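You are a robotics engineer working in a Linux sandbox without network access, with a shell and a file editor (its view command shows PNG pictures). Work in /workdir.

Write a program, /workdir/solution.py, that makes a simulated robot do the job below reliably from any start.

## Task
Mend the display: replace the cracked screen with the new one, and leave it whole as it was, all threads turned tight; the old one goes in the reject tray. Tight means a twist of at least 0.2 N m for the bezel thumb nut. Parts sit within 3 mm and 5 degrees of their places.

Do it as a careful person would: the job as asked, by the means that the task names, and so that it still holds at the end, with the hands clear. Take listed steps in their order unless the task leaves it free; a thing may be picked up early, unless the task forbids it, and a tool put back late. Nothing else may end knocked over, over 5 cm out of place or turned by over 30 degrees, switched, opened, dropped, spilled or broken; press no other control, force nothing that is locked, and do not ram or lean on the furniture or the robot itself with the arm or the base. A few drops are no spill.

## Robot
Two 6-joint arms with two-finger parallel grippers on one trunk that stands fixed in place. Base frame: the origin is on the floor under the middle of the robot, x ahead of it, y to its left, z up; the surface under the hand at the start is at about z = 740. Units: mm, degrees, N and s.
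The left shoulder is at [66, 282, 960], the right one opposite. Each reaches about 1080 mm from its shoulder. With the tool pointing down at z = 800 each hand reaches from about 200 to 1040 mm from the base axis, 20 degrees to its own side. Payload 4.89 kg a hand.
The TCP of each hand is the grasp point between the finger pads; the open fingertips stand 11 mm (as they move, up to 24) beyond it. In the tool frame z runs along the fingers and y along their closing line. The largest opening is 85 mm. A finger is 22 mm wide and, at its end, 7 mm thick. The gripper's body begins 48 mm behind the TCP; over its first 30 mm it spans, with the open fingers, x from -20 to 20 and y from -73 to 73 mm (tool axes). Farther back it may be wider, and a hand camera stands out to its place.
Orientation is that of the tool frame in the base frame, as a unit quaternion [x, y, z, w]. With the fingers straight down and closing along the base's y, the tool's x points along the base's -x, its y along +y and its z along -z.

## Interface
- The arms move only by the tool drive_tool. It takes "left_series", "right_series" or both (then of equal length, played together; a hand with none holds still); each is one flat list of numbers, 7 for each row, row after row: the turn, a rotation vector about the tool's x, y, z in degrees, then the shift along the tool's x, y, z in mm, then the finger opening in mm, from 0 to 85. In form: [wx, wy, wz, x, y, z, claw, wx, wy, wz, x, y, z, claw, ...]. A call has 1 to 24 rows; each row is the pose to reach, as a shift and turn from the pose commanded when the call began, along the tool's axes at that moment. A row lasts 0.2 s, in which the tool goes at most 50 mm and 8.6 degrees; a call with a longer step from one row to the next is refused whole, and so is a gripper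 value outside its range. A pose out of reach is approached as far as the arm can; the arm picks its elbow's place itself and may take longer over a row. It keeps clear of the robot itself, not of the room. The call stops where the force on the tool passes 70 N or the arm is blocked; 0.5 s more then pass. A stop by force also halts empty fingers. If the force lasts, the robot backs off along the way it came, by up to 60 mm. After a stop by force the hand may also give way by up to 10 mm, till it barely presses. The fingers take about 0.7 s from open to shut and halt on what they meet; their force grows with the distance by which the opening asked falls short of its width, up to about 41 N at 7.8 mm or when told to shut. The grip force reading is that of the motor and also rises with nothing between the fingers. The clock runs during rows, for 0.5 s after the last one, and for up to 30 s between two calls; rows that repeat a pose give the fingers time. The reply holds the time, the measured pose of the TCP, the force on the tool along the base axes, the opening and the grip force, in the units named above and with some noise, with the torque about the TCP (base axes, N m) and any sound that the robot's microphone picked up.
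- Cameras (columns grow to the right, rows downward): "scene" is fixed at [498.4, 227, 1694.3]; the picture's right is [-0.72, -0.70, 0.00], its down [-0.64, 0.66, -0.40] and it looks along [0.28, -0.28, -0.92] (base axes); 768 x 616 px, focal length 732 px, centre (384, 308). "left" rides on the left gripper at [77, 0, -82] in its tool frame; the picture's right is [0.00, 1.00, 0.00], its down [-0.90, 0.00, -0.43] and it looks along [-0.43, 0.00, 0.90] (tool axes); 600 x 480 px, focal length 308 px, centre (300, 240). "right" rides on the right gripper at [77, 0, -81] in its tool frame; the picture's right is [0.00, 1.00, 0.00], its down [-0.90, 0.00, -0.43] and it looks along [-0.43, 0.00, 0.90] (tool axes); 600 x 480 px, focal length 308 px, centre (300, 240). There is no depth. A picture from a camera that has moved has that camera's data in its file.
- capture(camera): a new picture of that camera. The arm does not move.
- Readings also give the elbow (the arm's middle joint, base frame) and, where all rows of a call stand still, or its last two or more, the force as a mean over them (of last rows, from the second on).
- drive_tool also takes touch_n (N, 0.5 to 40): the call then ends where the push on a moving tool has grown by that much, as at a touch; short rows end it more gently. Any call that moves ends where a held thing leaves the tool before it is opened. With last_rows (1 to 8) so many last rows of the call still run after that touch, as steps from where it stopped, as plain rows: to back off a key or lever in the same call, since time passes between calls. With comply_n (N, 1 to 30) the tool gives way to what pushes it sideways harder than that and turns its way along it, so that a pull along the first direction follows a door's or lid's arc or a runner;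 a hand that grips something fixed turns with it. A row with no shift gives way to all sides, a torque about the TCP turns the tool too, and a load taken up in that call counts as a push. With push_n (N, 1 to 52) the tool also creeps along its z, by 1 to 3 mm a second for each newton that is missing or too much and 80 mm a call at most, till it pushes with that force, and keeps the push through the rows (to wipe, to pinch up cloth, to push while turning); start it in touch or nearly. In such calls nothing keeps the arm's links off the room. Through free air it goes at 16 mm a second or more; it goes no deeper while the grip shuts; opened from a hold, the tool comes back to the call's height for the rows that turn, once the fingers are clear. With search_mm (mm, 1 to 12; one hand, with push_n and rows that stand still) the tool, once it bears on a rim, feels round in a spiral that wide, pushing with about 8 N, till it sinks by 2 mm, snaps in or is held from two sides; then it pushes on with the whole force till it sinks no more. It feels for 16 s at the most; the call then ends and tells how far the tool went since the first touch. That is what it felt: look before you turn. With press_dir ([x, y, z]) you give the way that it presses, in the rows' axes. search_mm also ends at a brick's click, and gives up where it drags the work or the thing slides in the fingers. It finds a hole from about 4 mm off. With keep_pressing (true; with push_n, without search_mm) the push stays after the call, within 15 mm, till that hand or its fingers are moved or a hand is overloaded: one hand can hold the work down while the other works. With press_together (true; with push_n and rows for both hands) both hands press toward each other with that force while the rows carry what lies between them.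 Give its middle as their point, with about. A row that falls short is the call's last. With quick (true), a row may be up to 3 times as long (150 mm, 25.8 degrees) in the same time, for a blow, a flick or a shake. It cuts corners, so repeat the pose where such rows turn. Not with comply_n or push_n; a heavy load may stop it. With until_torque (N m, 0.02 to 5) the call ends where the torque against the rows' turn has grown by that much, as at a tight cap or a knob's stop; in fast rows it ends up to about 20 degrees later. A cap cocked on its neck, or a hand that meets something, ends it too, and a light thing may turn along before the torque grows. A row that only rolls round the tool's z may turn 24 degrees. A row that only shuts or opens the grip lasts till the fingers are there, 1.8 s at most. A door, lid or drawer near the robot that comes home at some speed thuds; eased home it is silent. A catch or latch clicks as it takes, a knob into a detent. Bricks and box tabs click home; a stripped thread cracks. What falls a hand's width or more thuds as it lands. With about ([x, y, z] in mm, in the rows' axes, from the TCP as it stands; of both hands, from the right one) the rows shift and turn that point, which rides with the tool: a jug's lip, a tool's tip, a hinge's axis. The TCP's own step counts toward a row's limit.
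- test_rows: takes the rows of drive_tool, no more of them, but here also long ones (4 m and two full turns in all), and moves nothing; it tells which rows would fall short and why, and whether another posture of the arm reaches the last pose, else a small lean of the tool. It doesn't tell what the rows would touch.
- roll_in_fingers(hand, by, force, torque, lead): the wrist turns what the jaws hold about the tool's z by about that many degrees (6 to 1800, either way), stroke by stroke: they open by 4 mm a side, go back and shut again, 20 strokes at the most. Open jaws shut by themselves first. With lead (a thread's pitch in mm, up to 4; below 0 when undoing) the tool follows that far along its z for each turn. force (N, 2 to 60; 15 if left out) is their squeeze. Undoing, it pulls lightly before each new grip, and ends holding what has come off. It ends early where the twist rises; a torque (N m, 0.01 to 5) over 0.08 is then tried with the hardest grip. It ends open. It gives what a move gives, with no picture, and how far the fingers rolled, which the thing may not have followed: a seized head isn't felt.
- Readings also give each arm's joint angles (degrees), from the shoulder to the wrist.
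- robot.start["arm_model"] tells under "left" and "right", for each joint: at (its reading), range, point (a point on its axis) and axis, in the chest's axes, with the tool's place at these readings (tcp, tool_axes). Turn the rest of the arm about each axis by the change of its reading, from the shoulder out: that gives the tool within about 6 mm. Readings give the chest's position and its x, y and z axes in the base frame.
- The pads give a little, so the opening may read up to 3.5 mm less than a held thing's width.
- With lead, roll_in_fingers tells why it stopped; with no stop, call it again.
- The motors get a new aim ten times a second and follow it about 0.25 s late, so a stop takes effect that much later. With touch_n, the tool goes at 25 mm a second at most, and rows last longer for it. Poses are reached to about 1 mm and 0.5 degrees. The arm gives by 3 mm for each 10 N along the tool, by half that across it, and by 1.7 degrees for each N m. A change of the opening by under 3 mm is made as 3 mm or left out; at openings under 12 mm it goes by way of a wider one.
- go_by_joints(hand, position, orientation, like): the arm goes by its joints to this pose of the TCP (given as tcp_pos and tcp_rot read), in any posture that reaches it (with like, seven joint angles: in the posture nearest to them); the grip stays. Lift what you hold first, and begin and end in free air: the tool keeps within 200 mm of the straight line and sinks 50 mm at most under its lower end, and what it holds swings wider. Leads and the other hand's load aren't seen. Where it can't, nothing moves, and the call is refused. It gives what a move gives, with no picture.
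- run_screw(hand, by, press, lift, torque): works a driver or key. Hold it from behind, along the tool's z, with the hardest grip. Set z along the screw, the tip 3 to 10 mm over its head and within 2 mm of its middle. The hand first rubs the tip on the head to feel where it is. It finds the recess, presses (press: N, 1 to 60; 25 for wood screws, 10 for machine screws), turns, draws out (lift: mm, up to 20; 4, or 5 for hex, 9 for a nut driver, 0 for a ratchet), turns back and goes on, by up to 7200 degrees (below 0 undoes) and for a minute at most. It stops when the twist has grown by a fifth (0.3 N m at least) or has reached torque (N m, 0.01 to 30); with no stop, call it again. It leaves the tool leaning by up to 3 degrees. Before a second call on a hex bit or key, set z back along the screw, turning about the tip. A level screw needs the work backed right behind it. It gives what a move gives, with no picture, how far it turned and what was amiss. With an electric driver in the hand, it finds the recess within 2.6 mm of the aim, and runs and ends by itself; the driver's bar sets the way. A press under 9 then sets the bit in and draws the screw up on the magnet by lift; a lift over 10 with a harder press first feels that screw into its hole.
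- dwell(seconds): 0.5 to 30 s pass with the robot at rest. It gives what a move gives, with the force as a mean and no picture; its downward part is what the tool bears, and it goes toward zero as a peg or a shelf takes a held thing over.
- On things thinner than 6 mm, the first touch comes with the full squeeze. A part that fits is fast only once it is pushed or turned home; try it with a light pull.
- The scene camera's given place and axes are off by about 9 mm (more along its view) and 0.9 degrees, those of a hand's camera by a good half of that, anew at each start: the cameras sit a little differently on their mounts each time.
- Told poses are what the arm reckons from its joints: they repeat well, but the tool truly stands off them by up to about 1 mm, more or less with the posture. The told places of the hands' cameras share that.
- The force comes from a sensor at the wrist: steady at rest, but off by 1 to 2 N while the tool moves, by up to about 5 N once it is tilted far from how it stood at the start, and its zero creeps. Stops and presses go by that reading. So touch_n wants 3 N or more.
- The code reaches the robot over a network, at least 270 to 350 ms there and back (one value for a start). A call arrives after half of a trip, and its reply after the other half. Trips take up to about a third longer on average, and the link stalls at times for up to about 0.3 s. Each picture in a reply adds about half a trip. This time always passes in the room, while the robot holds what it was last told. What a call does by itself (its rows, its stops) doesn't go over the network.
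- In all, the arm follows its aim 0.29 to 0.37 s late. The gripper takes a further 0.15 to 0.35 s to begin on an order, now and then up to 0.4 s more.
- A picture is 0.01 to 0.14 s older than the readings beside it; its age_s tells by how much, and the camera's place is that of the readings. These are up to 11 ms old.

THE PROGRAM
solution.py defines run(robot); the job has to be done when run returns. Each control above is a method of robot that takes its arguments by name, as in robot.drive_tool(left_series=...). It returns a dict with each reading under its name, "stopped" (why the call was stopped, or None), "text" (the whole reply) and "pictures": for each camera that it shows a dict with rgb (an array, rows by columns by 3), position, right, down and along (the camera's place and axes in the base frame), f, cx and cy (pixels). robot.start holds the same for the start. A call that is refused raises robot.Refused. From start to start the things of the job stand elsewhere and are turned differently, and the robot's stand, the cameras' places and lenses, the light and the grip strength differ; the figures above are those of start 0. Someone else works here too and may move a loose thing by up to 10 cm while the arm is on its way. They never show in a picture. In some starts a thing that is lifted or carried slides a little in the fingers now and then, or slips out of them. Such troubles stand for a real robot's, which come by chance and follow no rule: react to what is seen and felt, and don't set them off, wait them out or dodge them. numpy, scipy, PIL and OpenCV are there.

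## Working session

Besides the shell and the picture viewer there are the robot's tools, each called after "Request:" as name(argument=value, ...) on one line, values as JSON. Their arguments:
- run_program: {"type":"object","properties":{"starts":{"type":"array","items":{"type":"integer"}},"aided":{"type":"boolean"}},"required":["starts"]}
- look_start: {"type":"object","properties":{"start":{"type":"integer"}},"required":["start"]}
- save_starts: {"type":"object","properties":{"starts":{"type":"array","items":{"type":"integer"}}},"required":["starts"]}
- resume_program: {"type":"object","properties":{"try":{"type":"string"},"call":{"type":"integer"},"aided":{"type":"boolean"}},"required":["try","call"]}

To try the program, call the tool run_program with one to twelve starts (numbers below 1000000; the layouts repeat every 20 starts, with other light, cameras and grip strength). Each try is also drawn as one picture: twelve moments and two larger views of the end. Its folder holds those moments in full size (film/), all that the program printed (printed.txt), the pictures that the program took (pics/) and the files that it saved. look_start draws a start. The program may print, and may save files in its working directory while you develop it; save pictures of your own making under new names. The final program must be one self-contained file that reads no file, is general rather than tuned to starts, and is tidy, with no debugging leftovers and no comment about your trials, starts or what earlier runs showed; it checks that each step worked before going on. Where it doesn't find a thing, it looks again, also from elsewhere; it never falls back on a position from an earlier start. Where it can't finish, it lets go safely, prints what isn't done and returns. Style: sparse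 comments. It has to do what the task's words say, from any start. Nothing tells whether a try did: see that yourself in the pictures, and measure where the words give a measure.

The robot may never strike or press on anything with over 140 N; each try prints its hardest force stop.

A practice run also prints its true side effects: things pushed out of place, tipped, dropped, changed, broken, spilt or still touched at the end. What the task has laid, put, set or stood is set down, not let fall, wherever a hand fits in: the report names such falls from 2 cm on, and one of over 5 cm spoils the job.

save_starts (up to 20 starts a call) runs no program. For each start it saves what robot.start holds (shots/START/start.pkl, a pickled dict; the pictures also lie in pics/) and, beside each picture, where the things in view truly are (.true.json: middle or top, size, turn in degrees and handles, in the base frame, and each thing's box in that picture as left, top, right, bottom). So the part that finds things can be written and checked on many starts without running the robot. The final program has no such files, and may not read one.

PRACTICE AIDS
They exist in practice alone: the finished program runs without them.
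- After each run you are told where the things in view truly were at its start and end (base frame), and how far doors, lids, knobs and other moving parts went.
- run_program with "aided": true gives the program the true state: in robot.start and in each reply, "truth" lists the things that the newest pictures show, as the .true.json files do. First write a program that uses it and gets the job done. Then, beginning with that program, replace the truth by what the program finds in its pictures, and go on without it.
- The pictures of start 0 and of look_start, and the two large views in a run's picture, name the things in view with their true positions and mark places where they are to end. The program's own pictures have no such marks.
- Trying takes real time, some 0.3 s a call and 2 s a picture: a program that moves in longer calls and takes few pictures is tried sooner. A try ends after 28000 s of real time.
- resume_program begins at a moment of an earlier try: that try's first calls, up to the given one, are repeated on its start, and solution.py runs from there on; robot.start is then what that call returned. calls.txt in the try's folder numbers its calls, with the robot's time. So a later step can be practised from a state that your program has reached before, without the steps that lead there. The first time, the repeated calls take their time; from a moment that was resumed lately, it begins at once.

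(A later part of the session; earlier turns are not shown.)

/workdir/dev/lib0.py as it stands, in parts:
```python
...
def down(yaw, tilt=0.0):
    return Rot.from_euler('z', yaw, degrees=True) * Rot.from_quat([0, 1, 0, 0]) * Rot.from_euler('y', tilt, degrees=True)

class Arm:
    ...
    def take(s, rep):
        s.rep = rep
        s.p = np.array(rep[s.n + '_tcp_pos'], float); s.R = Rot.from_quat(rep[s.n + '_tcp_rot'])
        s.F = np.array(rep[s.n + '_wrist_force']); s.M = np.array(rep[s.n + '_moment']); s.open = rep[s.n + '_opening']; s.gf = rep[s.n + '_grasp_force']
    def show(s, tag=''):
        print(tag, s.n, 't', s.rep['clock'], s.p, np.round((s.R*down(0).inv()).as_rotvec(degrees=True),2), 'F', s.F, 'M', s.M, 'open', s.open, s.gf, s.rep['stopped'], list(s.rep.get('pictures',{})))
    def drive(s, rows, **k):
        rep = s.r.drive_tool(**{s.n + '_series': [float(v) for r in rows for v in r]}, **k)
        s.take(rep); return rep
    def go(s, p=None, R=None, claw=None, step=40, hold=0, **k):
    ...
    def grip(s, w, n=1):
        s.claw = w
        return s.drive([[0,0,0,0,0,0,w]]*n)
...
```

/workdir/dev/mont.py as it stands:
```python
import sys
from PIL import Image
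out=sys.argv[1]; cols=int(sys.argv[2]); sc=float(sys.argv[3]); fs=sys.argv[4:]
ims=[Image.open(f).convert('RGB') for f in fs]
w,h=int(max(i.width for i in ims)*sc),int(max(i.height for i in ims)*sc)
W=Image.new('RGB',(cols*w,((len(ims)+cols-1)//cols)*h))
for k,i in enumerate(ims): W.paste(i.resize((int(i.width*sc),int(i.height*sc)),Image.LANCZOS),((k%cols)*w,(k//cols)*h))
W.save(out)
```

```bash
cd /workdir; grep -v dict_keys runs/004_start0/printed.txt | cut -c1-420; python3 dev/mont.py pics/a.png 4 0.8 $(ls runs/004_start0/pics/*left.png | tail -n +2)
```

```text
pre left t 6.2 [682.6 204.8 784.9] [-0.11 -0.11 -0.11] F [-0.2  0.7  0. ] M [-0.09 -0.03  0.02] open 85.2 0.0 None []
clock: 9.5 | left_tcp_pos: [683.5, 205.1, 760.6] | left_tcp_rot: [0.001, 1.0, 0.0, 0.001] | left_wrist_force: [-0.1, -0.1, 0.3] | left_moment: [0.02, -0.02, 0.02] | left_opening: 85.2 | left_grasp_force: 0.2 | left joints allow a turn about the tool's z of: [180.0, -160.0] | stopped in row 12 (left hand): the force on the tool changed by as much as was asked; the commanded pose now lies on the row's line, as far alon
dw left t 10.9 [683.5 205.1 760.6] [ 0.   -0.11 -0.11] F [ 0.  -0.1 -0.2] M [0.01 0.   0.01] open 85.2 0.1 None []
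pre left t 13.9 [682.6 204.5 784.4] [ 0.   -0.11 -0.11] F [-0.5  0.  -0.2] M [ 0.   -0.08 -0.01] open 55.2 0.1 None []
clock: 16.5 | left_tcp_pos: [682.4, 204.6, 769.6] | left_tcp_rot: [0.001, 1.0, -0.001, 0.001] | left_wrist_force: [0.2, 0.1, 0.6] | left_moment: [-0.02, -0.02, 0.01] | left_opening: 55.2 | left_grasp_force: 0.0 | left joints allow a turn about the tool's z of: [180.0, -160.0] | stopped in row 9 (left hand): the force on the tool changed by as much as was asked; the commanded pose now lies on the row's line, as far al
dw left t 17.9 [682.4 204.5 769.6] [ 0.   -0.11 -0.11] F [-0.5  0.2  0.3] M [-0.03 -0.05  0.01] open 55.2 0.0 None []
pre left t 21.4 [683.4 205.6 784.7] [0.   0.   0.46] F [-0.1 -0.1 -0.7] M [ 0.02 -0.02 -0.02] open 42.5 0.0 None []
clock: 23.9 | left_tcp_pos: [682.9, 204.6, 771.9] | left_tcp_rot: [-0.004, 1.0, 0.0, 0.0] | left_wrist_force: [-0.2, 0.4, 0.7] | left_moment: [-0.06, -0.03, 0.03] | left_opening: 42.5 | left_grasp_force: 0.2 | left joints allow a turn about the tool's z of: [180.0, -160.0] | stopped in row 8 (left hand): the force on the tool changed by as much as was asked; the commanded pose now lies on the row's line, as far along
dw left t 25.3 [683.3 205.3 772.2] [0.   0.   0.46] F [-0.3  0.4  0. ] M [-0.06 -0.03  0.01] open 42.5 0.1 None []
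pre left t 28.3 [683.2 204.9 784.5] [ 0.    0.   -0.11] F [-0.1  0.1 -1.4] M [-0.02 -0.02 -0.01] open 26.4 0.0 None []
clock: 30.5 | left_tcp_pos: [683.5, 205.1, 773.6] | left_tcp_rot: [0.001, 1.0, 0.0, 0.0] | left_wrist_force: [0.1, -0.3, 0.4] | left_moment: [0.01, 0.02, 0.01] | left_opening: 26.4 | left_grasp_force: 0.1 | left joints allow a turn about the tool's z of: [180.0, -160.0] | stopped in row 7 (left hand): the force on the tool changed by as much as was asked; the commanded pose now lies on the row's line, as far along as
dw left t 31.9 [683.5 205.1 773.6] [ 0.   -0.11 -0.11] F [0.1 0.  0. ] M [0.   0.01 0.01] open 26.4 0.0 None []
pre left t 34.8 [682.8 204.4 784.8] [ 0.    0.46 -0.11] F [-0.8  0.2 -0.3] M [-0.03 -0.12 -0.01] open 10.3 0.0 None []
clock: 37.1 | left_tcp_pos: [682.2, 205.0, 774.0] | left_tcp_rot: [0.001, 1.0, 0.0, -0.004] | left_wrist_force: [-0.1, 0.2, 0.4] | left_moment: [-0.03, 0.01, 0.0] | left_opening: 10.3 | left_grasp_force: 0.0 | left joints allow a turn about the tool's z of: [180.0, -160.0] | stopped in row 7 (left hand): the force on the tool changed by as much as was asked; the commanded pose now lies on the row's line, as far along
dw left t 38.4 [682.1 205.  774. ] [ 0.    0.34 -0.11] F [ 0.  -0.1  0.3] M [ 0.01 -0.02  0.  ] open 10.3 0.1 None []
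 left t 43.9 [762.8 158.9 814.2] [ 0.11 -0.11  0.46] F [-0.3  0.4 -0.4] M [-0.04 -0.05  0.02] open 45.1 0.1 None []
grip left t 47.0 [762.8 158.8 814.4] [ 0.   -0.11  0.46] F [-0.4  0.3 -0.1] M [-0.05 -0.05  0.  ] open 25.9 24.2 None []
clock: 116.8 | left_tcp_pos: [762.8, 158.4, 816.6] | left_tcp_rot: [0.002, 1.0, -0.005, 0.0] | left_wrist_force: [-0.4, -0.2, 0.1] | left_mean force: [-0.24, -0.07, 0.04] | left_moment: [0.02, -0.06, 0.0] | left_opening: 38.4 | left_grasp_force: 0.1 | fingers rolled: -720.0 | strokes: 6
[{'name': 'bezel thumb nut', 'centre': [763.0, 159.0, 798.0], 'size': [26.0, 26.0, 20.0], 'yaw': -91.0, 'tilt': 0, 'foot_top_z': [788.0, 808.0]}, {'name': 'bezel thumb nut', 'centre': [763.0, -9.0, 796.0], 'size': [26.0, 26.0, 20.0], 'yaw': -90.0, 'tilt': 0, 'foot_top_z': [786.0, 806.0]}]
clock: 188.5 | left_tcp_pos: [763.5, 159.0, 819.4] | left_tcp_rot: [0.002, 1.0, -0.008, 0.003] | left_wrist_force: [0.0, 0.4, 0.2] | left_mean force: [-0.24, 0.5, -0.27] | left_moment: [-0.06, -0.03, 0.0] | left_opening: 38.9 | left_grasp_force: 0.2 | fingers rolled: -720.0 | strokes: 6
[{'name': 'bezel thumb nut', 'centre': [764.0, 160.0, 800.0], 'size': [26.0, 26.0, 20.0], 'yaw': -90.0, 'tilt': 0, 'foot_top_z': [790.0, 810.0]}, {'name': 'bezel thumb nut', 'centre': [764.0, -8.0, 796.0], 'size': [26.0, 26.0, 20.0], 'yaw': -90.0, 'tilt': 0, 'foot_top_z': [786.0, 806.0]}]
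clock: 260.2 | left_tcp_pos: [763.9, 158.7, 822.9] | left_tcp_rot: [0.005, 1.0, -0.01, 0.003] | left_wrist_force: [-0.4, -0.3, -0.4] | left_mean force: [-0.29, -0.12, -0.48] | left_moment: [0.03, -0.09, 0.0] | left_opening: 38.9 | left_grasp_force: 0.1 | fingers rolled: -720.0 | strokes: 6
[{'name': 'bezel thumb nut', 'centre': [764.0, 159.0, 802.0], 'size': [26.0, 26.0, 20.0], 'yaw': -90.0, 'tilt': 0, 'foot_top_z': [792.0, 812.0]}, {'name': 'bezel thumb nut', 'centre': [764.0, -9.0, 796.0], 'size': [26.0, 26.0, 20.0], 'yaw': -90.0, 'tilt': 0, 'foot_top_z': [786.0, 806.0]}]
clock: 270.3 | left_tcp_pos: [764.0, 158.8, 828.2] | left_tcp_rot: [0.938, -0.346, 0.008, 0.009] | left_wrist_force: [0.7, 0.5, -0.8] | left_moment: [-0.08, 0.08, -0.02] | left_opening: 25.9 | left_grasp_force: 41.1 | fingers rolled: -140.0 | strokes: 2 | stopped: it has come off its thread and is still held
[{'name': 'bezel thumb nut', 'centre': [764.0, 159.0, 807.0], 'size': [26.0, 26.0, 20.0], 'yaw': 50.0, 'tilt': 2, 'foot_top_z': [796.0, 818.0]}, {'name': 'bezel thumb nut', 'centre': [764.0, -9.0, 796.0], 'size': [26.0, 26.0, 20.0], 'yaw': -90.0, 'tilt': 0, 'foot_top_z': [786.0, 806.0]}]
```

View /workdir/pics/a.png

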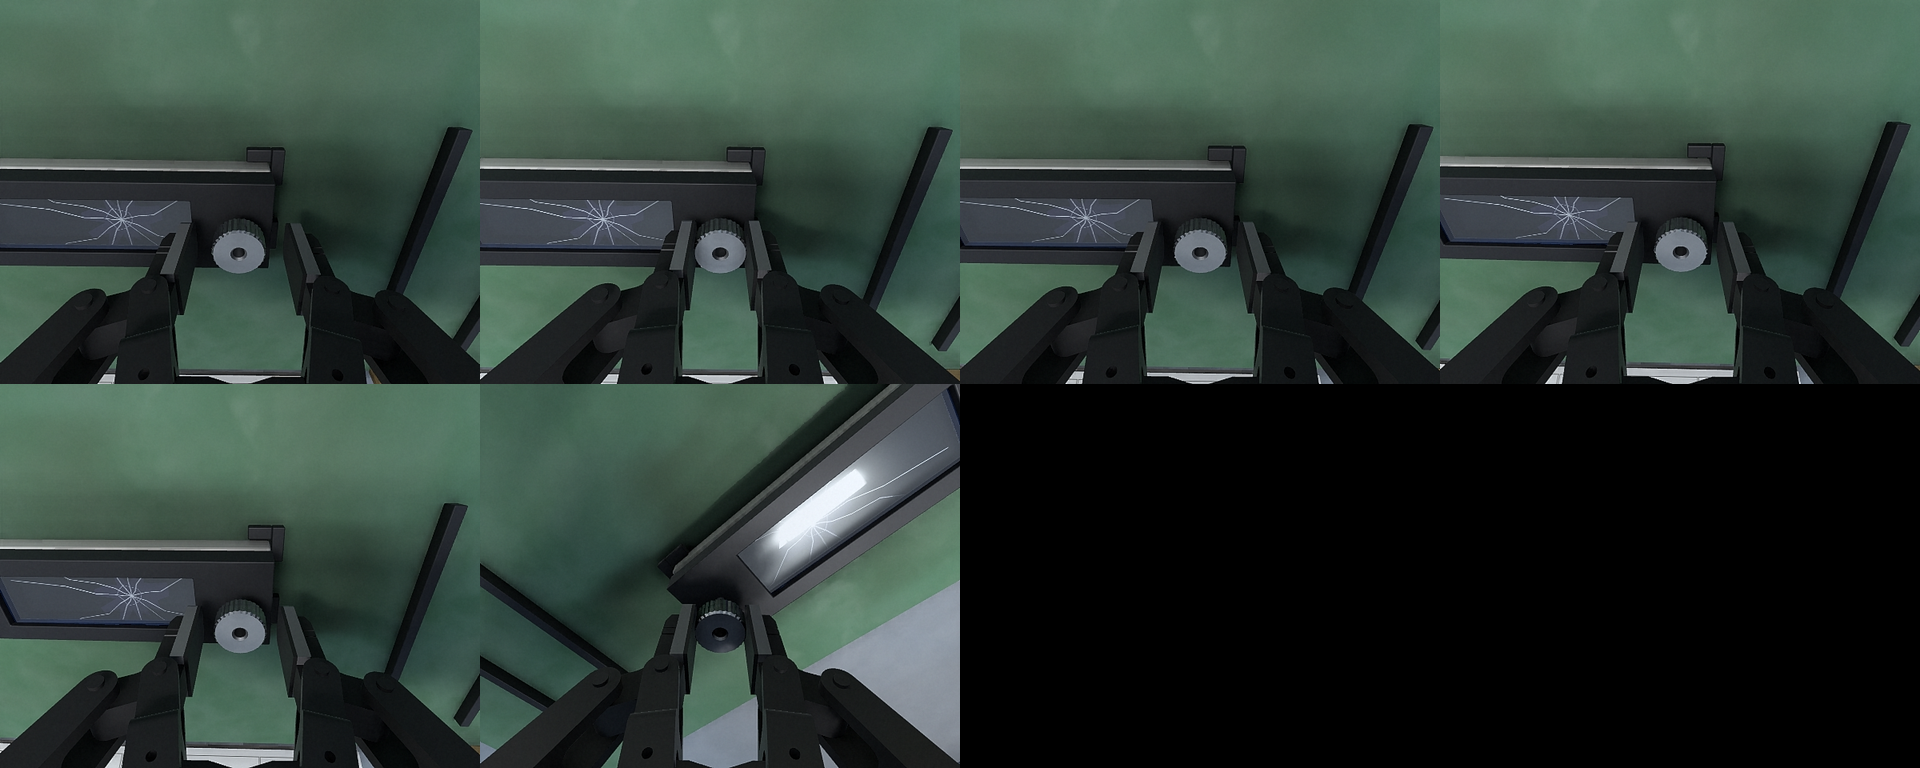

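```bash
cd /workdir; grep -m1 "stopped in row" runs/004_start0/printed.txt | cut -c300-; tail -4 runs/004_start0/calls.txt; cat dev/lib0.py > solution.py; cat >> solution.py <<'E'
def brief(r):
    return ' | '.join(l for l in r['text'].split('\n') if not l.startswith(('right_','chest','left_joint','left_elbow')))
def tr(robot,*names):
    r=robot.capture(camera='left')
    for t in r['truth']:
        if t['name'] in names: print('    ',t['name'],t.get('centre'),t['yaw'],t.get('tilt'),t.get('foot_top_z'))
def run(robot):
    L=Arm(robot,'left'); L.claw=0
    c=np.array([763,75,0.])
    t0=time.time()
    L.go(c+(1,84,860)); L.go(c+(0,84,860),down(0)); tr(robot,'bezel thumb nut')
    L.go(c+(-80,130,830)); L.go(c+(-80,130,790),hold=2); tr(robot,'bezel thumb nut')
    r=L.go(c+(-80,130,765),step=2.5,touch_n=4); print(brief(r))
    L.grip(45); tr(robot,'bezel thumb nut'); L.go(c+(-80,130,850))
    # precision test
    L.go(c+(0,-84,850),down(-120),hold=2); L.show()
    for i in range(3):
        r=robot.dwell(seconds=0.5); L.take(r); L.show('dw')
    for i in range(3):
        L.go(c+(0,-84,850),down(-120),hold=2); L.show('corr')
    L.go(c+(0,-84,814),down(-120),hold=2); L.show()
    L.go(c+(0,-84,814),down(-120),hold=2); L.show()
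    z=814
    for k in range(9):
        L.grip(0); L.show('grip')
        n=12
        L.drive([[0,0,-24*i,0,0,-24*i/360,0] for i in range(1,n+1)]); L.show('turned')
        L.drive([[0,0,0,0,0,-1.5,0]]*4); L.show('pull'); print(L.rep.get('left_mean force'))
        tr(robot,'bezel thumb nut')
        if L.F[2]>-2 and k>5: break
        L.drive([[0,0,0,0,0,1.5,0]]*1)
        L.grip(38)
        L.drive([[0,0,24*i,0,0,0,38] for i in range(1,n+1)]); L.show('back')
    print('real',time.time()-t0)
E
```

```text
 hand): the force on the tool changed by as much as was asked; the commanded pose now lies on the row's line, as far along as the tool got
32 260.2 s roll_in_fingers
33 260.7 s capture
34 270.3 s roll_in_fingers
35 270.8 s capture
```

Request:
resume_program(try="004_start0", call=34, aided=true)

```text
start 0: the program ran to its end; ended at 399 s after 65 calls; force stops 0; side effects: sd nut2 is still touched; picture: runs/005_start0/film.png
truly, at the start (base frame, mm): new screen middle [703.0, -185.0, 763.0], turned -90.0 degrees; display window middle [763.0, 75.0, 779.0], turned -90.0 degrees; display bezel middle [763.0, 75.0, 777.0], turned -90.0 degrees; bezel thumb nut middle [763.0, 159.0, 796.0], turned -90.0 degrees; bezel thumb nut middle [763.0, -9.0, 796.0], turned -90.0 degrees; cracked screen middle [763.0, 75.0, 772.0], turned -90.0 degrees; reject tray top [843.0, -185.0, 754.0], turned -90.0 degrees; reject tray middle [843.0, -185.0, 763.0], turned -90.0 degrees; display housing middle [763.0, 75.0, 774.0], turned -90.0 degrees; display work board middle [803.0, 75.0, 766.0], turned -90.0 degrees
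truly, at the end (base frame, mm): new screen middle [703.0, -185.0, 763.0], turned -90.0 degrees; display window middle [763.0, 76.0, 780.0], turned -91.0 degrees; display bezel middle [763.0, 76.0, 778.0], turned -91.0 degrees; bezel thumb nut middle [762.0, -8.0, 802.0], turned 114.0 degrees; cracked screen middle [763.0, 76.0, 773.0], turned -91.0 degrees; reject tray top [843.0, -185.0, 754.0], turned -90.0 degrees; display housing middle [763.0, 76.0, 774.0], turned -91.0 degrees; display work board middle [803.0, 75.0, 766.0], turned -90.0 degrees; reject tray middle [843.0, -185.0, 763.0], turned -90.0 degrees; display leaflet middle [1077.0, 78.0, 873.0], turned -90.0 degrees
8.2 816.9] [  -0.15    0.   -134.46] F [ 0.1  1.3 -0.3] M [-0.17  0.    0.01] open 25.7 40.3 None []
turned left t 352.9 [763.3  -9.5 817.4] [ -0.16  -0.   153.65] F [ 1.  -2.  -0.2] M [-0.05  0.03 -0.04] open 25.7 40.3 None []
pull left t 354.8 [763.1  -9.3 817.9] [ -0.32   0.16 153.65] F [ 0.8 -3.5 -1.2] M [-0.11  0.01 -0.02] open 25.7 40.5 None []
[0.76, -3.43, -1.15]
     bezel thumb nut [683.0, 206.0, 760.0] -90.0 0 [750.0, 770.0]
     bezel thumb nut [762.0, -8.0, 799.0] -32.0 0 [789.0, 809.0]
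back left t 362.4 [762.6  -8.1 817.3] [   0.15   -0.29 -134.72] F [ 0.2  0.7 -0.2] M [-0.11  0.03 -0.01] open 38.4 0.1 None []
grip left t 364.3 [762.7  -8.1 817.4] [   0.15   -0.29 -134.72] F [ 0.4  0.1 -0.2] M [-0.09  0.03  0.01] open 25.2 41.3 None []
turned left t 367.8 [763.6  -9.2 818.4] [ -0.16   0.32 153.4 ] F [ 0.6 -2.9 -0.4] M [-0.01  0.   -0.02] open 25.2 41.0 None []
pull left t 369.8 [763.6  -9.1 818.8] [ -0.16   0.47 153.65] F [ 0.3 -3.3 -1.1] M [-0.09 -0.04 -0.02] open 25.2 41.0 None []
[0.41, -3.24, -1.14]
     bezel thumb nut [683.0, 206.0, 760.0] -90.0 0 [750.0, 770.0]
     bezel thumb nut [763.0, -8.0, 800.0] -103.0 0 [790.0, 810.0]
back left t 376.9 [763.2  -8.2 818.2] [   0.     -0.15 -134.61] F [ 0.2  0.3 -0.3] M [-0.05  0.    0.  ] open 37.9 0.0 None []
grip left t 378.6 [763.2  -8.1 818.1] [   0.     -0.15 -134.61] F [ 0.2  0.4 -0.1] M [-0.05  0.    0.  ] open 25.9 40.1 None []
turned left t 382.1 [763.3  -9.6 818.7] [ -0.16  -0.   153.4 ] F [ 1.  -1.9 -0.1] M [-0.1   0.05 -0.02] open 25.9 40.9 None []
pull left t 384.0 [763.5  -9.4 819.5] [ -0.16   0.32 153.65] F [ 0.7 -2.6 -1. ] M [-0.22  0.01 -0.02] open 25.9 40.5 None []
[0.96, -2.5, -0.95]
     bezel thumb nut [683.0, 206.0, 760.0] -90.0 0 [750.0, 770.0]
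     bezel thumb nut [762.0, -8.0, 801.0] -175.0 0 [791.0, 811.0]
back left t 390.9 [763.4  -8.2 819. ] [   0.29   -0.29 -134.72] F [0.4 0.8 0.4] M [-0.12  0.03  0.  ] open 38.4 0.1 None []
grip left t 392.8 [763.5  -8.2 819.2] [   0.44   -0.29 -134.72] F [0.  0.8 1. ] M [-0.1  -0.02  0.  ] open 25.7 41.1 None []
turned left t 396.2 [763.9  -9.5 819.7] [ -0.16   0.16 153.4 ] F [ 0.5 -2.2  0.1] M [-0.05 -0.01 -0.02] open 25.7 40.3 None []
pull left t 398.1 [763.2  -9.1 820.3] [ -0.16   0.32 153.65] F [ 0.3 -1.9 -1.4] M [-0.15 -0.07 -0.01] open 25.7 40.9 None []
[0.21, -2.21, -1.17]
     bezel thumb nut [683.0, 206.0, 760.0] -90.0 0 [750.0, 770.0]
     bezel thumb nut [762.0, -8.0, 802.0] 114.0 0 [792.0, 812.0]
real 282.5743417739868
```

```bash
cd /workdir; cat runs/005_start0/printed.txt | cut -c1-320 | head -64; cat runs/005_start0/calls.txt | sed -n 30,60p
```

```text
     bezel thumb nut [763.0, 160.0, 838.0] -90.0 1 [828.0, 848.0]
     bezel thumb nut [764.0, -9.0, 796.0] -90.0 0 [786.0, 806.0]
     bezel thumb nut [683.0, 206.0, 769.0] -90.0 1 [758.0, 779.0]
     bezel thumb nut [764.0, -9.0, 796.0] -90.0 0 [786.0, 806.0]
clock: 283.2 | left_tcp_pos: [682.8, 204.8, 781.7] | left_tcp_rot: [-0.002, 1.0, 0.0, -0.002] | left_wrist_force: [0.1, 0.0, 0.9] | left_moment: [-0.01, -0.02, 0.01] | left_opening: 25.9 | left_grasp_force: 40.8 | left joints allow a turn about the tool's z of: [180.0, -160.0] | stopped in row 6 (left hand): the force 
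     bezel thumb nut [683.0, 206.0, 760.0] -90.0 0 [750.0, 770.0]
     bezel thumb nut [764.0, -9.0, 796.0] -90.0 0 [786.0, 806.0]
 left t 291.6 [762.   -9.3 850.4] [   0.28    0.14 -120.1 ] F [0.6 0.7 0.1] M [-0.1   0.08  0.  ] open 44.9 0.0 None []
dw left t 292.9 [762.1  -9.2 850.5] [   0.28    0.14 -120.  ] F [0.5 0.8 0.1] M [-0.13  0.06  0.  ] open 44.9 0.0 None []
dw left t 294.3 [762.1  -9.2 850.5] [   0.28    0.14 -120.  ] F [0.6 0.6 0.2] M [-0.1   0.08  0.  ] open 44.9 0.0 None []
dw left t 295.7 [762.1  -9.2 850.5] [   0.28    0.14 -120.  ] F [0.6 0.7 0.2] M [-0.12  0.08  0.  ] open 44.9 0.1 None []
corr left t 297.4 [763.1  -9.1 849.4] [   0.28    0.14 -120.  ] F [0.1 1.  0.5] M [-0.14  0.    0.  ] open 44.9 0.1 None []
corr left t 299.1 [763.4  -9.  850.5] [  -0.42   -0.14 -120.  ] F [ 0.1  1.  -0.1] M [-0.15  0.02  0.  ] open 44.9 0.1 None []
corr left t 300.8 [763.3  -9.  850.5] [  -0.42   -0.14 -120.  ] F [-0.1  1.  -0.2] M [-0.16 -0.03  0.  ] open 44.9 0.1 None []
 left t 302.4 [762.6  -9.  813.3] [   0.28    0.14 -120.  ] F [0.4 0.3 0.6] M [-0.04  0.05  0.02] open 44.9 0.1 None []
 left t 304.1 [762.6  -9.  813.4] [   0.28    0.14 -120.  ] F [0.4 0.3 0.6] M [-0.05  0.04  0.02] open 44.9 0.0 None []
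grip left t 306.4 [762.7  -9.1 813.6] [   0.28    0.   -120.  ] F [ 1.  -0.1  0.8] M [-0.07  0.05  0.01] open 25.9 40.6 None []
turned left t 309.9 [763.7  -8.8 814.3] [ -0.32  -0.   153.29] F [-0.7 -1.   0.4] M [-0.11 -0.07 -0.03] open 25.9 41.2 None []
pull left t 311.8 [763.5  -8.8 815.3] [ -0.32   0.47 153.4 ] F [ 0.  -1.7 -2. ] M [-0.28 -0.07  0.02] open 25.9 41.1 None []
[-0.02, -1.67, -1.87]
     bezel thumb nut [683.0, 206.0, 760.0] -90.0 0 [750.0, 770.0]
     bezel thumb nut [764.0, -8.0, 797.0] -177.0 0 [787.0, 807.0]
back left t 318.9 [763.7  -8.2 814.6] [   0.     -0.29 -134.61] F [0.7 0.5 0.4] M [-0.07  0.08 -0.01] open 38.4 0.1 None []
grip left t 320.8 [763.7  -8.6 814.8] [   0.15   -0.29 -134.61] F [ 0.9 -0.8  0.6] M [-0.08  0.06 -0.01] open 25.2 40.5 None []
turned left t 324.3 [763.3  -9.1 815.5] [ -0.32  -0.   153.51] F [ 1.2 -3.6 -0.4] M [-0.1   0.05 -0.02] open 25.2 40.5 None []
pull left t 326.2 [763.2  -9.  815.9] [ -0.47   0.16 153.76] F [ 1.1 -3.6 -1. ] M [-0.16  0.05 -0.01] open 25.2 40.5 None []
[1.1, -3.61, -1.16]
     bezel thumb nut [683.0, 206.0, 760.0] -90.0 0 [750.0, 770.0]
     bezel thumb nut [763.0, -8.0, 798.0] 111.0 0 [788.0, 808.0]
back left t 333.2 [763.2  -8.2 816. ] [   0.     -0.29 -134.72] F [-0.1  1.   0.1] M [-0.14 -0.03  0.  ] open 37.9 0.0 None []
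grip left t 334.9 [763.1  -8.6 816. ] [   0.     -0.29 -134.72] F [-0.2 -0.1  0.2] M [-0.12 -0.02 -0.01] open 25.7 41.2 None []
turned left t 338.4 [763.6  -9.3 816.8] [ -0.32  -0.   153.29] F [ 1.1 -2.8  0.2] M [-0.11  0.09 -0.02] open 25.7 40.8 None []
pull left t 340.4 [762.9  -9.3 817. ] [ -0.32   0.16 153.51] F [ 1.  -1.6 -1. ] M [-0.18  0.05 -0.02] open 25.7 41.1 None []
[1.12, -1.79, -1.08]
     bezel thumb nut [683.0, 206.0, 760.0] -90.0 0 [750.0, 770.0]
     bezel thumb nut [762.0, -8.0, 798.0] 40.0 0 [788.0, 808.0]
back left t 347.7 [763.4  -8.3 816.9] [  -0.15    0.   -134.46] F [-0.1  1.3 -0.3] M [-0.21 -0.04  0.  ] open 38.4 0.1 None []
grip left t 349.3 [763.4  -8.2 816.9] [  -0.15    0.   -134.46] F [ 0.1  1.3 -0.3] M [-0.17  0.    0.01] open 25.7 40.3 None []
turned left t 352.9 [763.3  -9.5 817.4] [ -0.16  -0.   153.65] F [ 1.  -2.  -0.2] M [-0.05  0.03 -0.04] open 25.7 40.3 None []
pull left t 354.8 [763.1  -9.3 817.9] [ -0.32   0.16 153.65] F [ 0.8 -3.5 -1.2] M [-0.11  0.01 -0.02] open 25.7 40.5 None []
[0.76, -3.43, -1.15]
     bezel thumb nut [683.0, 206.0, 760.0] -90.0 0 [750.0, 770.0]
     bezel thumb nut [762.0, -8.0, 799.0] -32.0 0 [789.0, 809.0]
back left t 362.4 [762.6  -8.1 817.3] [   0.15   -0.29 -134.72] F [ 0.2  0.7 -0.2] M [-0.11  0.03 -0.01] open 38.4 0.1 None []
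grip left t 364.3 [762.7  -8.1 817.4] [   0.15   -0.29 -134.72] F [ 0.4  0.1 -0.2] M [-0.09  0.03  0.01] open 25.2 41.3 None []
turned left t 367.8 [763.6  -9.2 818.4] [ -0.16   0.32 153.4 ] F [ 0.6 -2.9 -0.4] M [-0.01  0.   -0.02] open 25.2 41.0 None []
pull left t 369.8 [763.6  -9.1 818.8] [ -0.16   0.47 153.65] F [ 0.3 -3.3 -1.1] M [-0.09 -0.04 -0.02] open 25.2 41.0 None []
[0.41, -3.24, -1.14]
     bezel thumb nut [683.0, 206.0, 760.0] -90.0 0 [750.0, 770.0]
     bezel thumb nut [763.0, -8.0, 800.0] -103.0 0 [790.0, 810.0]
back left t 376.9 [763.2  -8.2 818.2] [   0.     -0.15 -134.61] F [ 0.2  0.3 -0.3] M [-0.05  0.    0.  ] open 37.9 0.0 None []
grip left t 378.6 [763.2  -8.1 818.1] [   0.     -0.15 -134.61] F [ 0.2  0.4 -0.1] M [-0.05  0.    0.  ] open 25.9 40.1 None []
turned left t 382.1 [763.3  -9.6 818.7] [ -0.16  -0.   153.4 ] F [ 1.  -1.9 -0.1] M [-0.1   0.05 -0.02] open 25.9 40.9 None []
pull left t 384.0 [763.5  -9.4 819.5] [ -0.16   0.32 153.65] F [ 0.7 -2.6 -1. ] M [-0.22  0.01 -0.02] open 25.9 40.5 None []
[0.96, -2.5, -0.95]
     bezel thumb nut [683.0, 206.0, 760.0] -90.0 0 [750.0, 770.0]
     bezel thumb nut [762.0, -8.0, 801.0] -175.0 0 [791.0, 811.0]
back left t 390.9 [763.4  -8.2 819. ] [   0.29   -0.29 -134.72] F [0.4 0.8 0.4] M [-0.12  0.03  0.  ] open 38.4 0.1 None []
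grip left t 392.8 [763.5  -8.2 819.2] [   0.44   -0.29 -134.72] F [0.  0.8 1. ] M [-0.1  -0.02  0.  ] open 25.7 41.1 None []
turned left t 396.2 [763.9  -9.5 819.7] [ -0.16   0.16 153.4 ] F [ 0.5 -2.2  0.1] M [-0.05 -0.01 -0.02] open 25.7 40.3 None []
pull left t 398.1 [763.2  -9.1 820.3] [ -0.16   0.32 153.65] F [ 0.3 -1.9 -1.4] M [-0.15 -0.07 -0.01] open 25.7 40.9 None []
[0.21, -2.21, -1.17]
     bezel thumb nut [683.0, 206.0, 760.0] -90.0 0 [750.0, 770.0]
     bezel thumb nut [762.0, -8.0, 802.0] 114.0 0 [792.0, 812.0]
30 188.5 s roll_in_fingers
31 188.8 s capture
32 260.2 s roll_in_fingers
33 260.7 s capture
34 270.3 s roll_in_fingers
35 271.6 s drive_tool
36 276.3 s drive_tool
37 276.7 s capture
38 278.6 s drive_tool
39 280.5 s drive_tool
40 280.9 s capture
41 283.2 s drive_tool
42 284.9 s drive_tool
43 285.3 s capture
44 286.9 s drive_tool
45 291.6 s drive_tool
46 292.9 s dwell
47 294.3 s dwell
48 295.7 s dwell
49 297.4 s drive_tool
50 299.1 s drive_tool
51 300.8 s drive_tool
52 302.4 s drive_tool
53 304.1 s drive_tool
54 306.4 s drive_tool
55 309.9 s drive_tool
56 311.8 s drive_tool
57 312.2 s capture
58 313.6 s drive_tool
59 315.4 s drive_tool
60 318.9 s drive_tool
```

```bash
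cd /workdir; tail -2 runs/005_start0/calls.txt; cat dev/lib0.py > solution.py; cat >> solution.py <<'E'
def brief(r):
    return ' | '.join(l for l in r['text'].split('\n') if not l.startswith(('right_','chest','left_joint','left_elbow')))
def tr(robot,*names,cam='left'):
    r=robot.capture(camera=cam)
    for t in r['truth']:
        if t['name'] in names: print('    ',t['name'],t.get('centre'),t['yaw'],t.get('tilt'),t.get('foot_top_z'))
def run(robot):
    L=Arm(robot,'left'); L.claw=0
    c=np.array([763,75,0.])
    t0=time.time()
    for i in range(2):
        L.drive([[0,0,0,0,0,-1.5,0]]*4); L.show('pull'); print(L.rep.get('left_mean force'))
    tr(robot,'bezel thumb nut','display housing')
    L.drive([[0,0,0,0,0,4.5,0]]*2); L.show()
    L.grip(38)
    L.drive([[0,0,24*i,0,0,0,38] for i in range(1,14)]); L.show('back')
    L.grip(0)
    L.drive([[0,0,-24*i,0,0,-24*i/360,0] for i in range(1,14)]); L.show('turned')
    for i in range(3):
        L.drive([[0,0,0,0,0,-2,0]]*4); L.show('pull'); print(L.rep.get('left_mean force'))
    L.go(L.p+(0,0,30)); 
    L.drive([[0,0,24*i,0,0,0,0] for i in range(1,7)]); tr(robot,'bezel thumb nut','display housing')
    L.go(c+(-80,60,830),down(0)); L.go(c+(-80,60,790))
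    r=L.go(c+(-80,60,765),step=4,touch_n=4); L.show()
    L.grip(70); L.go(c+(-80,60,860))
    L.go(c+(0,0,850),down(-90)); tr(robot)
    L.go(c+(0,0,793),down(-90),hold=1); L.show(); tr(robot)
    L.grip(0); L.show('grip')
    L.go(c+(0,0,850),down(-90),step=10,hold=3); L.show();  print(L.rep.get('left_mean force')); tr(robot,'display bezel','display housing','display window')
    L.go(c+(80,260,850),down(-90)); tr(robot)
    L.go(c+(80,260,792),down(-90))
    L.go(c+(80,260,770),step=4,touch_n=4); L.show()
    L.grip(70); L.go(c+(80,260,860));  tr(robot,'display bezel')
    L.go(c+(0,0,850),down(-90),claw=56); tr(robot,'display housing','display window')
    L.go(c+(0,0,830),down(0)); tr(robot)
    L.go(c+(0,0,830),down(-90)); 
    L.go(c+(0,0,800),down(-90),hold=1); L.show(); tr(robot)
    L.grip(0); L.show('grip')
    L.go(c+(0,0,850),down(-90),step=10,hold=3); L.show();  print(L.rep.get('left_mean force')); tr(robot,'cracked screen','display housing','display window')
    L.go(c+(-20,260,850),down(-90))
    L.go(c+(-20,260,792),down(-90))
    L.go(c+(-20,260,770),step=4,touch_n=4); L.show()
    L.grip(56); L.go(c+(-20,260,860));  tr(robot,'display window')
    L.go(c+(0,0,850),down(-90),claw=56); tr(robot,'display housing','cracked screen')
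    L.go(c+(0,0,793),down(-90),hold=1); L.show(); 
    L.grip(0); L.show('grip')
    L.go(c+(0,0,850),down(-90),step=10,hold=3); L.show();  print(L.rep.get('left_mean force')); tr(robot,'cracked screen','display housing')
    L.go(c+(80,-260,850),down(-90)); L.go(c+(80,-260,790),down(-90));
    L.go(c+(80,-260,765),step=4,touch_n=4); L.show()
    L.grip(52); L.go(c+(80,-260,860));  tr(robot,'cracked screen')
    L.go(c+(-60,-260,840),down(-90),claw=85); tr(robot)
    L.go(c+(0,0,830),down(-90)); tr(robot)
    L.go(c+(0,-130,830),down(-90)); tr(robot)
    L.go(c+(0,0,830),down(0)); tr(robot)
    L.go(c+(0,70,815),down(0)); tr(robot)
    L.go(c+(0,260,880),down(0)); tr(robot)
    print('real',time.time()-t0)
E
```

```text
98 398.1 s drive_tool
99 398.4 s capture
```

Request:
resume_program(try="005_start0", call=98, aided=true)

```text
start 0: the program ran to its end; ended at 529 s after 78 calls; force stops 0; side effects: none; picture: runs/006_start0/film.png
truly, at the start (base frame, mm): new screen middle [703.0, -185.0, 763.0], turned -90.0 degrees; display window middle [763.0, 75.0, 779.0], turned -90.0 degrees; display bezel middle [763.0, 75.0, 777.0], turned -90.0 degrees; bezel thumb nut middle [763.0, 159.0, 796.0], turned -90.0 degrees; bezel thumb nut middle [763.0, -9.0, 796.0], turned -90.0 degrees; cracked screen middle [763.0, 75.0, 772.0], turned -90.0 degrees; reject tray top [843.0, -185.0, 754.0], turned -90.0 degrees; reject tray middle [843.0, -185.0, 763.0], turned -90.0 degrees; display housing middle [763.0, 75.0, 774.0], turned -90.0 degrees; display work board middle [803.0, 75.0, 766.0], turned -90.0 degrees
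truly, at the end (base frame, mm): new screen middle [703.0, -185.0, 763.0], turned -90.0 degrees; display window middle [743.0, 337.0, 761.0], turned -90.0 degrees; display bezel middle [842.0, 335.0, 767.0], turned -90.0 degrees; bezel thumb nut middle [683.0, 206.0, 760.0], turned -90.0 degrees; bezel thumb nut middle [684.0, 136.0, 760.0], turned -89.0 degrees; cracked screen middle [817.0, -118.0, 780.0], turned -89.0 degrees; reject tray top [843.0, -185.0, 754.0], turned -90.0 degrees; display housing middle [763.0, 76.0, 774.0], turned -90.0 degrees; display work board middle [803.0, 75.0, 766.0], turned -90.0 degrees; reject tray middle [843.0, -185.0, 763.0], turned -90.0 degrees; display leaflet middle [1077.0, 78.0, 873.0], turned -90.0 degrees
  -0.5] M [-0.14  0.03 -0.01] open 54.7 40.1 None []
[0.28, 0.87, -0.3]
     display window [763.0, 77.0, 779.0] -90.0 0 [777.0, 782.0]
     display bezel [763.0, 75.0, 833.0] -90.0 1 [824.0, 843.0]
     display housing [763.0, 76.0, 774.0] -90.0 0 [750.0, 798.0]
 left t 453.0 [842.9 335.  783.8] [ -0.25   0.13 -89.92] F [0.7 0.4 1.1] M [-0.06  0.06  0.01] open 54.7 40.6 stopped in row 5 (left hand): the force on the tool changed by as much as was asked; the commanded pose now lies on the row's line, as far along as the tool got []
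     display bezel [842.0, 335.0, 767.0] -90.0 0 [759.0, 776.0]
     display window [763.0, 77.0, 779.0] -90.0 0 [777.0, 782.0]
     display housing [763.0, 76.0, 774.0] -90.0 0 [750.0, 798.0]
 left t 468.8 [762.9  74.9 799.5] [ -0.13   0.   -90.32] F [0.6 0.8 0.3] M [-0.13  0.07  0.02] open 55.7 0.2 None []
grip left t 471.9 [763.   74.9 799.7] [ -0.13   0.   -90.32] F [0.8 1.  0.5] M [-0.15  0.09  0.02] open 42.0 40.9 None []
 left t 474.7 [762.8  74.8 850. ] [  0.     0.   -89.84] F [-0.1  0.6 -0.4] M [-0.08 -0.03 -0.01] open 42.0 41.3 None []
[-0.12, 0.63, -0.17]
     display window [763.0, 76.0, 830.0] -90.0 0 [827.0, 832.0]
     cracked screen [763.0, 76.0, 772.0] -90.0 0 [768.0, 777.0]
     display housing [763.0, 76.0, 774.0] -90.0 0 [750.0, 798.0]
 left t 481.1 [743.5 335.2 781.8] [  0.     0.   -89.84] F [ 0.1 -0.1  0.6] M [-0.02  0.    0.  ] open 42.0 40.7 stopped in row 5 (left hand): the force on the tool changed by as much as was asked; the commanded pose now lies on the row's line, as far along as the tool got []
     display window [743.0, 337.0, 761.0] -90.0 0 [759.0, 764.0]
     cracked screen [763.0, 76.0, 772.0] -90.0 0 [768.0, 777.0]
     display housing [763.0, 76.0, 774.0] -90.0 0 [750.0, 798.0]
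 left t 489.6 [762.9  75.1 793.4] [  0.    -0.13 -89.84] F [0.1 1.6 0.3] M [-0.24 -0.01  0.01] open 55.7 0.0 None []
grip left t 491.9 [763.   75.1 793.7] [ -0.13  -0.13 -89.84] F [0.1 1.8 0.5] M [-0.27  0.    0.  ] open 42.0 40.1 None []
 left t 494.8 [762.9  74.9 849.7] [  0.     0.13 -90.16] F [-0.1  0.9 -1. ] M [-0.15 -0.04 -0.01] open 42.0 40.3 None []
[-0.06, 1.13, -1.03]
     cracked screen [763.0, 76.0, 829.0] -91.0 0 [824.0, 833.0]
     display housing [763.0, 76.0, 774.0] -90.0 0 [750.0, 798.0]
 left t 508.1 [ 815.7 -119.9  824.1] [  0.25  -2.16 -90.15] F [-0.2  0.5 -1. ] M [-0.07 -0.04  0.01] open 42.0 40.8 None []
     cracked screen [817.0, -118.0, 780.0] -89.0 0 [776.0, 785.0]
real 211.39163041114807
```

```bash
cd /workdir; head -32 runs/006_start0/printed.txt | cut -c1-200; ls runs/006_start0/pics/*left.png; python3 dev/mont.py pics/a.png 4 0.8 $(ls runs/006_start0/pics/*left.png | tail -n 16)
```

```text
pull left t 399.9 [763.3  -9.1 821.7] [ -0.16   0.63 153.65] F [ 0.4 -2.3 -2.3] M [-0.35  0.01  0.02] open 25.7 40.8 None []
[0.33, -2.49, -2.29]
pull left t 401.9 [763.1  -8.7 822.7] [ -0.16   0.79 153.65] F [-0.1 -2.6 -2.4] M [-0.36 -0.05  0.03] open 25.7 41.8 None []
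[-0.08, -2.55, -2.36]
     bezel thumb nut [762.0, -7.0, 804.0] 113.0 1 [794.0, 814.0]
     display housing [763.0, 76.0, 776.0] -91.0 1 [750.0, 801.0]
 left t 403.9 [763.5  -9.5 819.8] [ -0.16  -0.   153.51] F [ 0.7 -2.7 -0.7] M [-0.09  0.06  0.05] open 25.7 40.9 None []
back left t 409.7 [763.4  -8.2 819.8] [  -0.16   -0.16 -158.32] F [0.1 0.6 0. ] M [-0.08  0.    0.  ] open 37.9 0.0 None []
turned left t 415.4 [763.2  -9.  820.6] [ -0.32   0.32 153.51] F [ 1.4 -2.1  0.2] M [-0.14 -0.04  0.01] open 25.9 40.3 None []
pull left t 417.3 [763.8  -8.7 822.5] [ -0.32   0.32 153.4 ] F [ 0.3 -1.2 -0.2] M [-0.15  0.04 -0.01] open 25.9 40.9 None []
[0.22, -1.49, -0.12]
pull left t 419.1 [762.9  -8.5 823.8] [ -0.32   0.47 153.4 ] F [ 0.7 -2.3 -1.1] M [-0.15  0.01  0.  ] open 25.9 40.5 None []
[0.73, -2.46, -1.25]
pull left t 421.0 [763.2  -8.4 826.3] [ -0.32   0.16 153.4 ] F [ 0.5  0.8 -0.2] M [-0.12  0.05 -0.01] open 25.9 41.3 None []
[0.53, 0.12, -0.62]
     bezel thumb nut [765.0, -8.0, 838.0] -79.0 0 [828.0, 848.0]
     display housing [763.0, 76.0, 774.0] -90.0 0 [750.0, 798.0]
 left t 430.5 [683.4 135.3 778.8] [ 0.   -0.11 -0.34] F [0.8 1.3 1.2] M [-0.2   0.08  0.02] open 25.9 40.5 stopped in row 6 (left hand): the force on the tool changed by as much as was asked; the comm
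 left t 440.0 [763.5  76.1 793.2] [  0.     0.13 -90.16] F [0.7 1.3 0.5] M [-0.18  0.09  0.01] open 70.1 0.1 None []
grip left t 443.1 [763.5  76.1 793.5] [ -0.13   0.25 -90.16] F [0.8 1.2 0.5] M [-0.18  0.13  0.  ] open 54.7 39.6 None []
 left t 446.1 [762.9  74.9 849.4] [  0.38   0.   -89.84] F [ 0.3  1.  -0.5] M [-0.14  0.03 -0.01] open 54.7 40.1 None []
[0.28, 0.87, -0.3]
     display window [763.0, 77.0, 779.0] -90.0 0 [777.0, 782.0]
     display bezel [763.0, 75.0, 833.0] -90.0 1 [824.0, 843.0]
     display housing [763.0, 76.0, 774.0] -90.0 0 [750.0, 798.0]
 left t 453.0 [842.9 335.  783.8] [ -0.25   0.13 -89.92] F [0.7 0.4 1.1] M [-0.06  0.06  0.01] open 54.7 40.6 stopped in row 5 (left hand): the force on the tool changed by as much as was asked; the c
     display bezel [842.0, 335.0, 767.0] -90.0 0 [759.0, 776.0]
     display window [763.0, 77.0, 779.0] -90.0 0 [777.0, 782.0]
     display housing [763.0, 76.0, 774.0] -90.0 0 [750.0, 798.0]
 left t 468.8 [762.9  74.9 799.5] [ -0.13   0.   -90.32] F [0.6 0.8 0.3] M [-0.13  0.07  0.02] open 55.7 0.2 None []
grip left t 471.9 [763.   74.9 799.7] [ -0.13   0.   -90.32] F [0.8 1.  0.5] M [-0.15  0.09  0.02] open 42.0 40.9 None []
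 left t 474.7 [762.8  74.8 850. ] [  0.     0.   -89.84] F [-0.1  0.6 -0.4] M [-0.08 -0.03 -0.01] open 42.0 41.3 None []
runs/006_start0/pics/122_left.png
runs/006_start0/pics/135_left.png
runs/006_start0/pics/142_left.png
runs/006_start0/pics/144_left.png
runs/006_start0/pics/147_left.png
runs/006_start0/pics/150_left.png
runs/006_start0/pics/155_left.png
runs/006_start0/pics/157_left.png
runs/006_start0/pics/159_left.png
runs/006_start0/pics/162_left.png
runs/006_start0/pics/166_left.png
runs/006_start0/pics/172_left.png
runs/006_start0/pics/174_left.png
runs/006_start0/pics/178_left.png
runs/006_start0/pics/190_left.png
runs/006_start0/pics/192_left.png
runs/006_start0/pics/194_left.png
runs/006_start0/pics/196_left.png
runs/006_start0/pics/198_left.png
runs/006_start0/pics/200_left.png
runs/006_start0/pics/203_left.png
```

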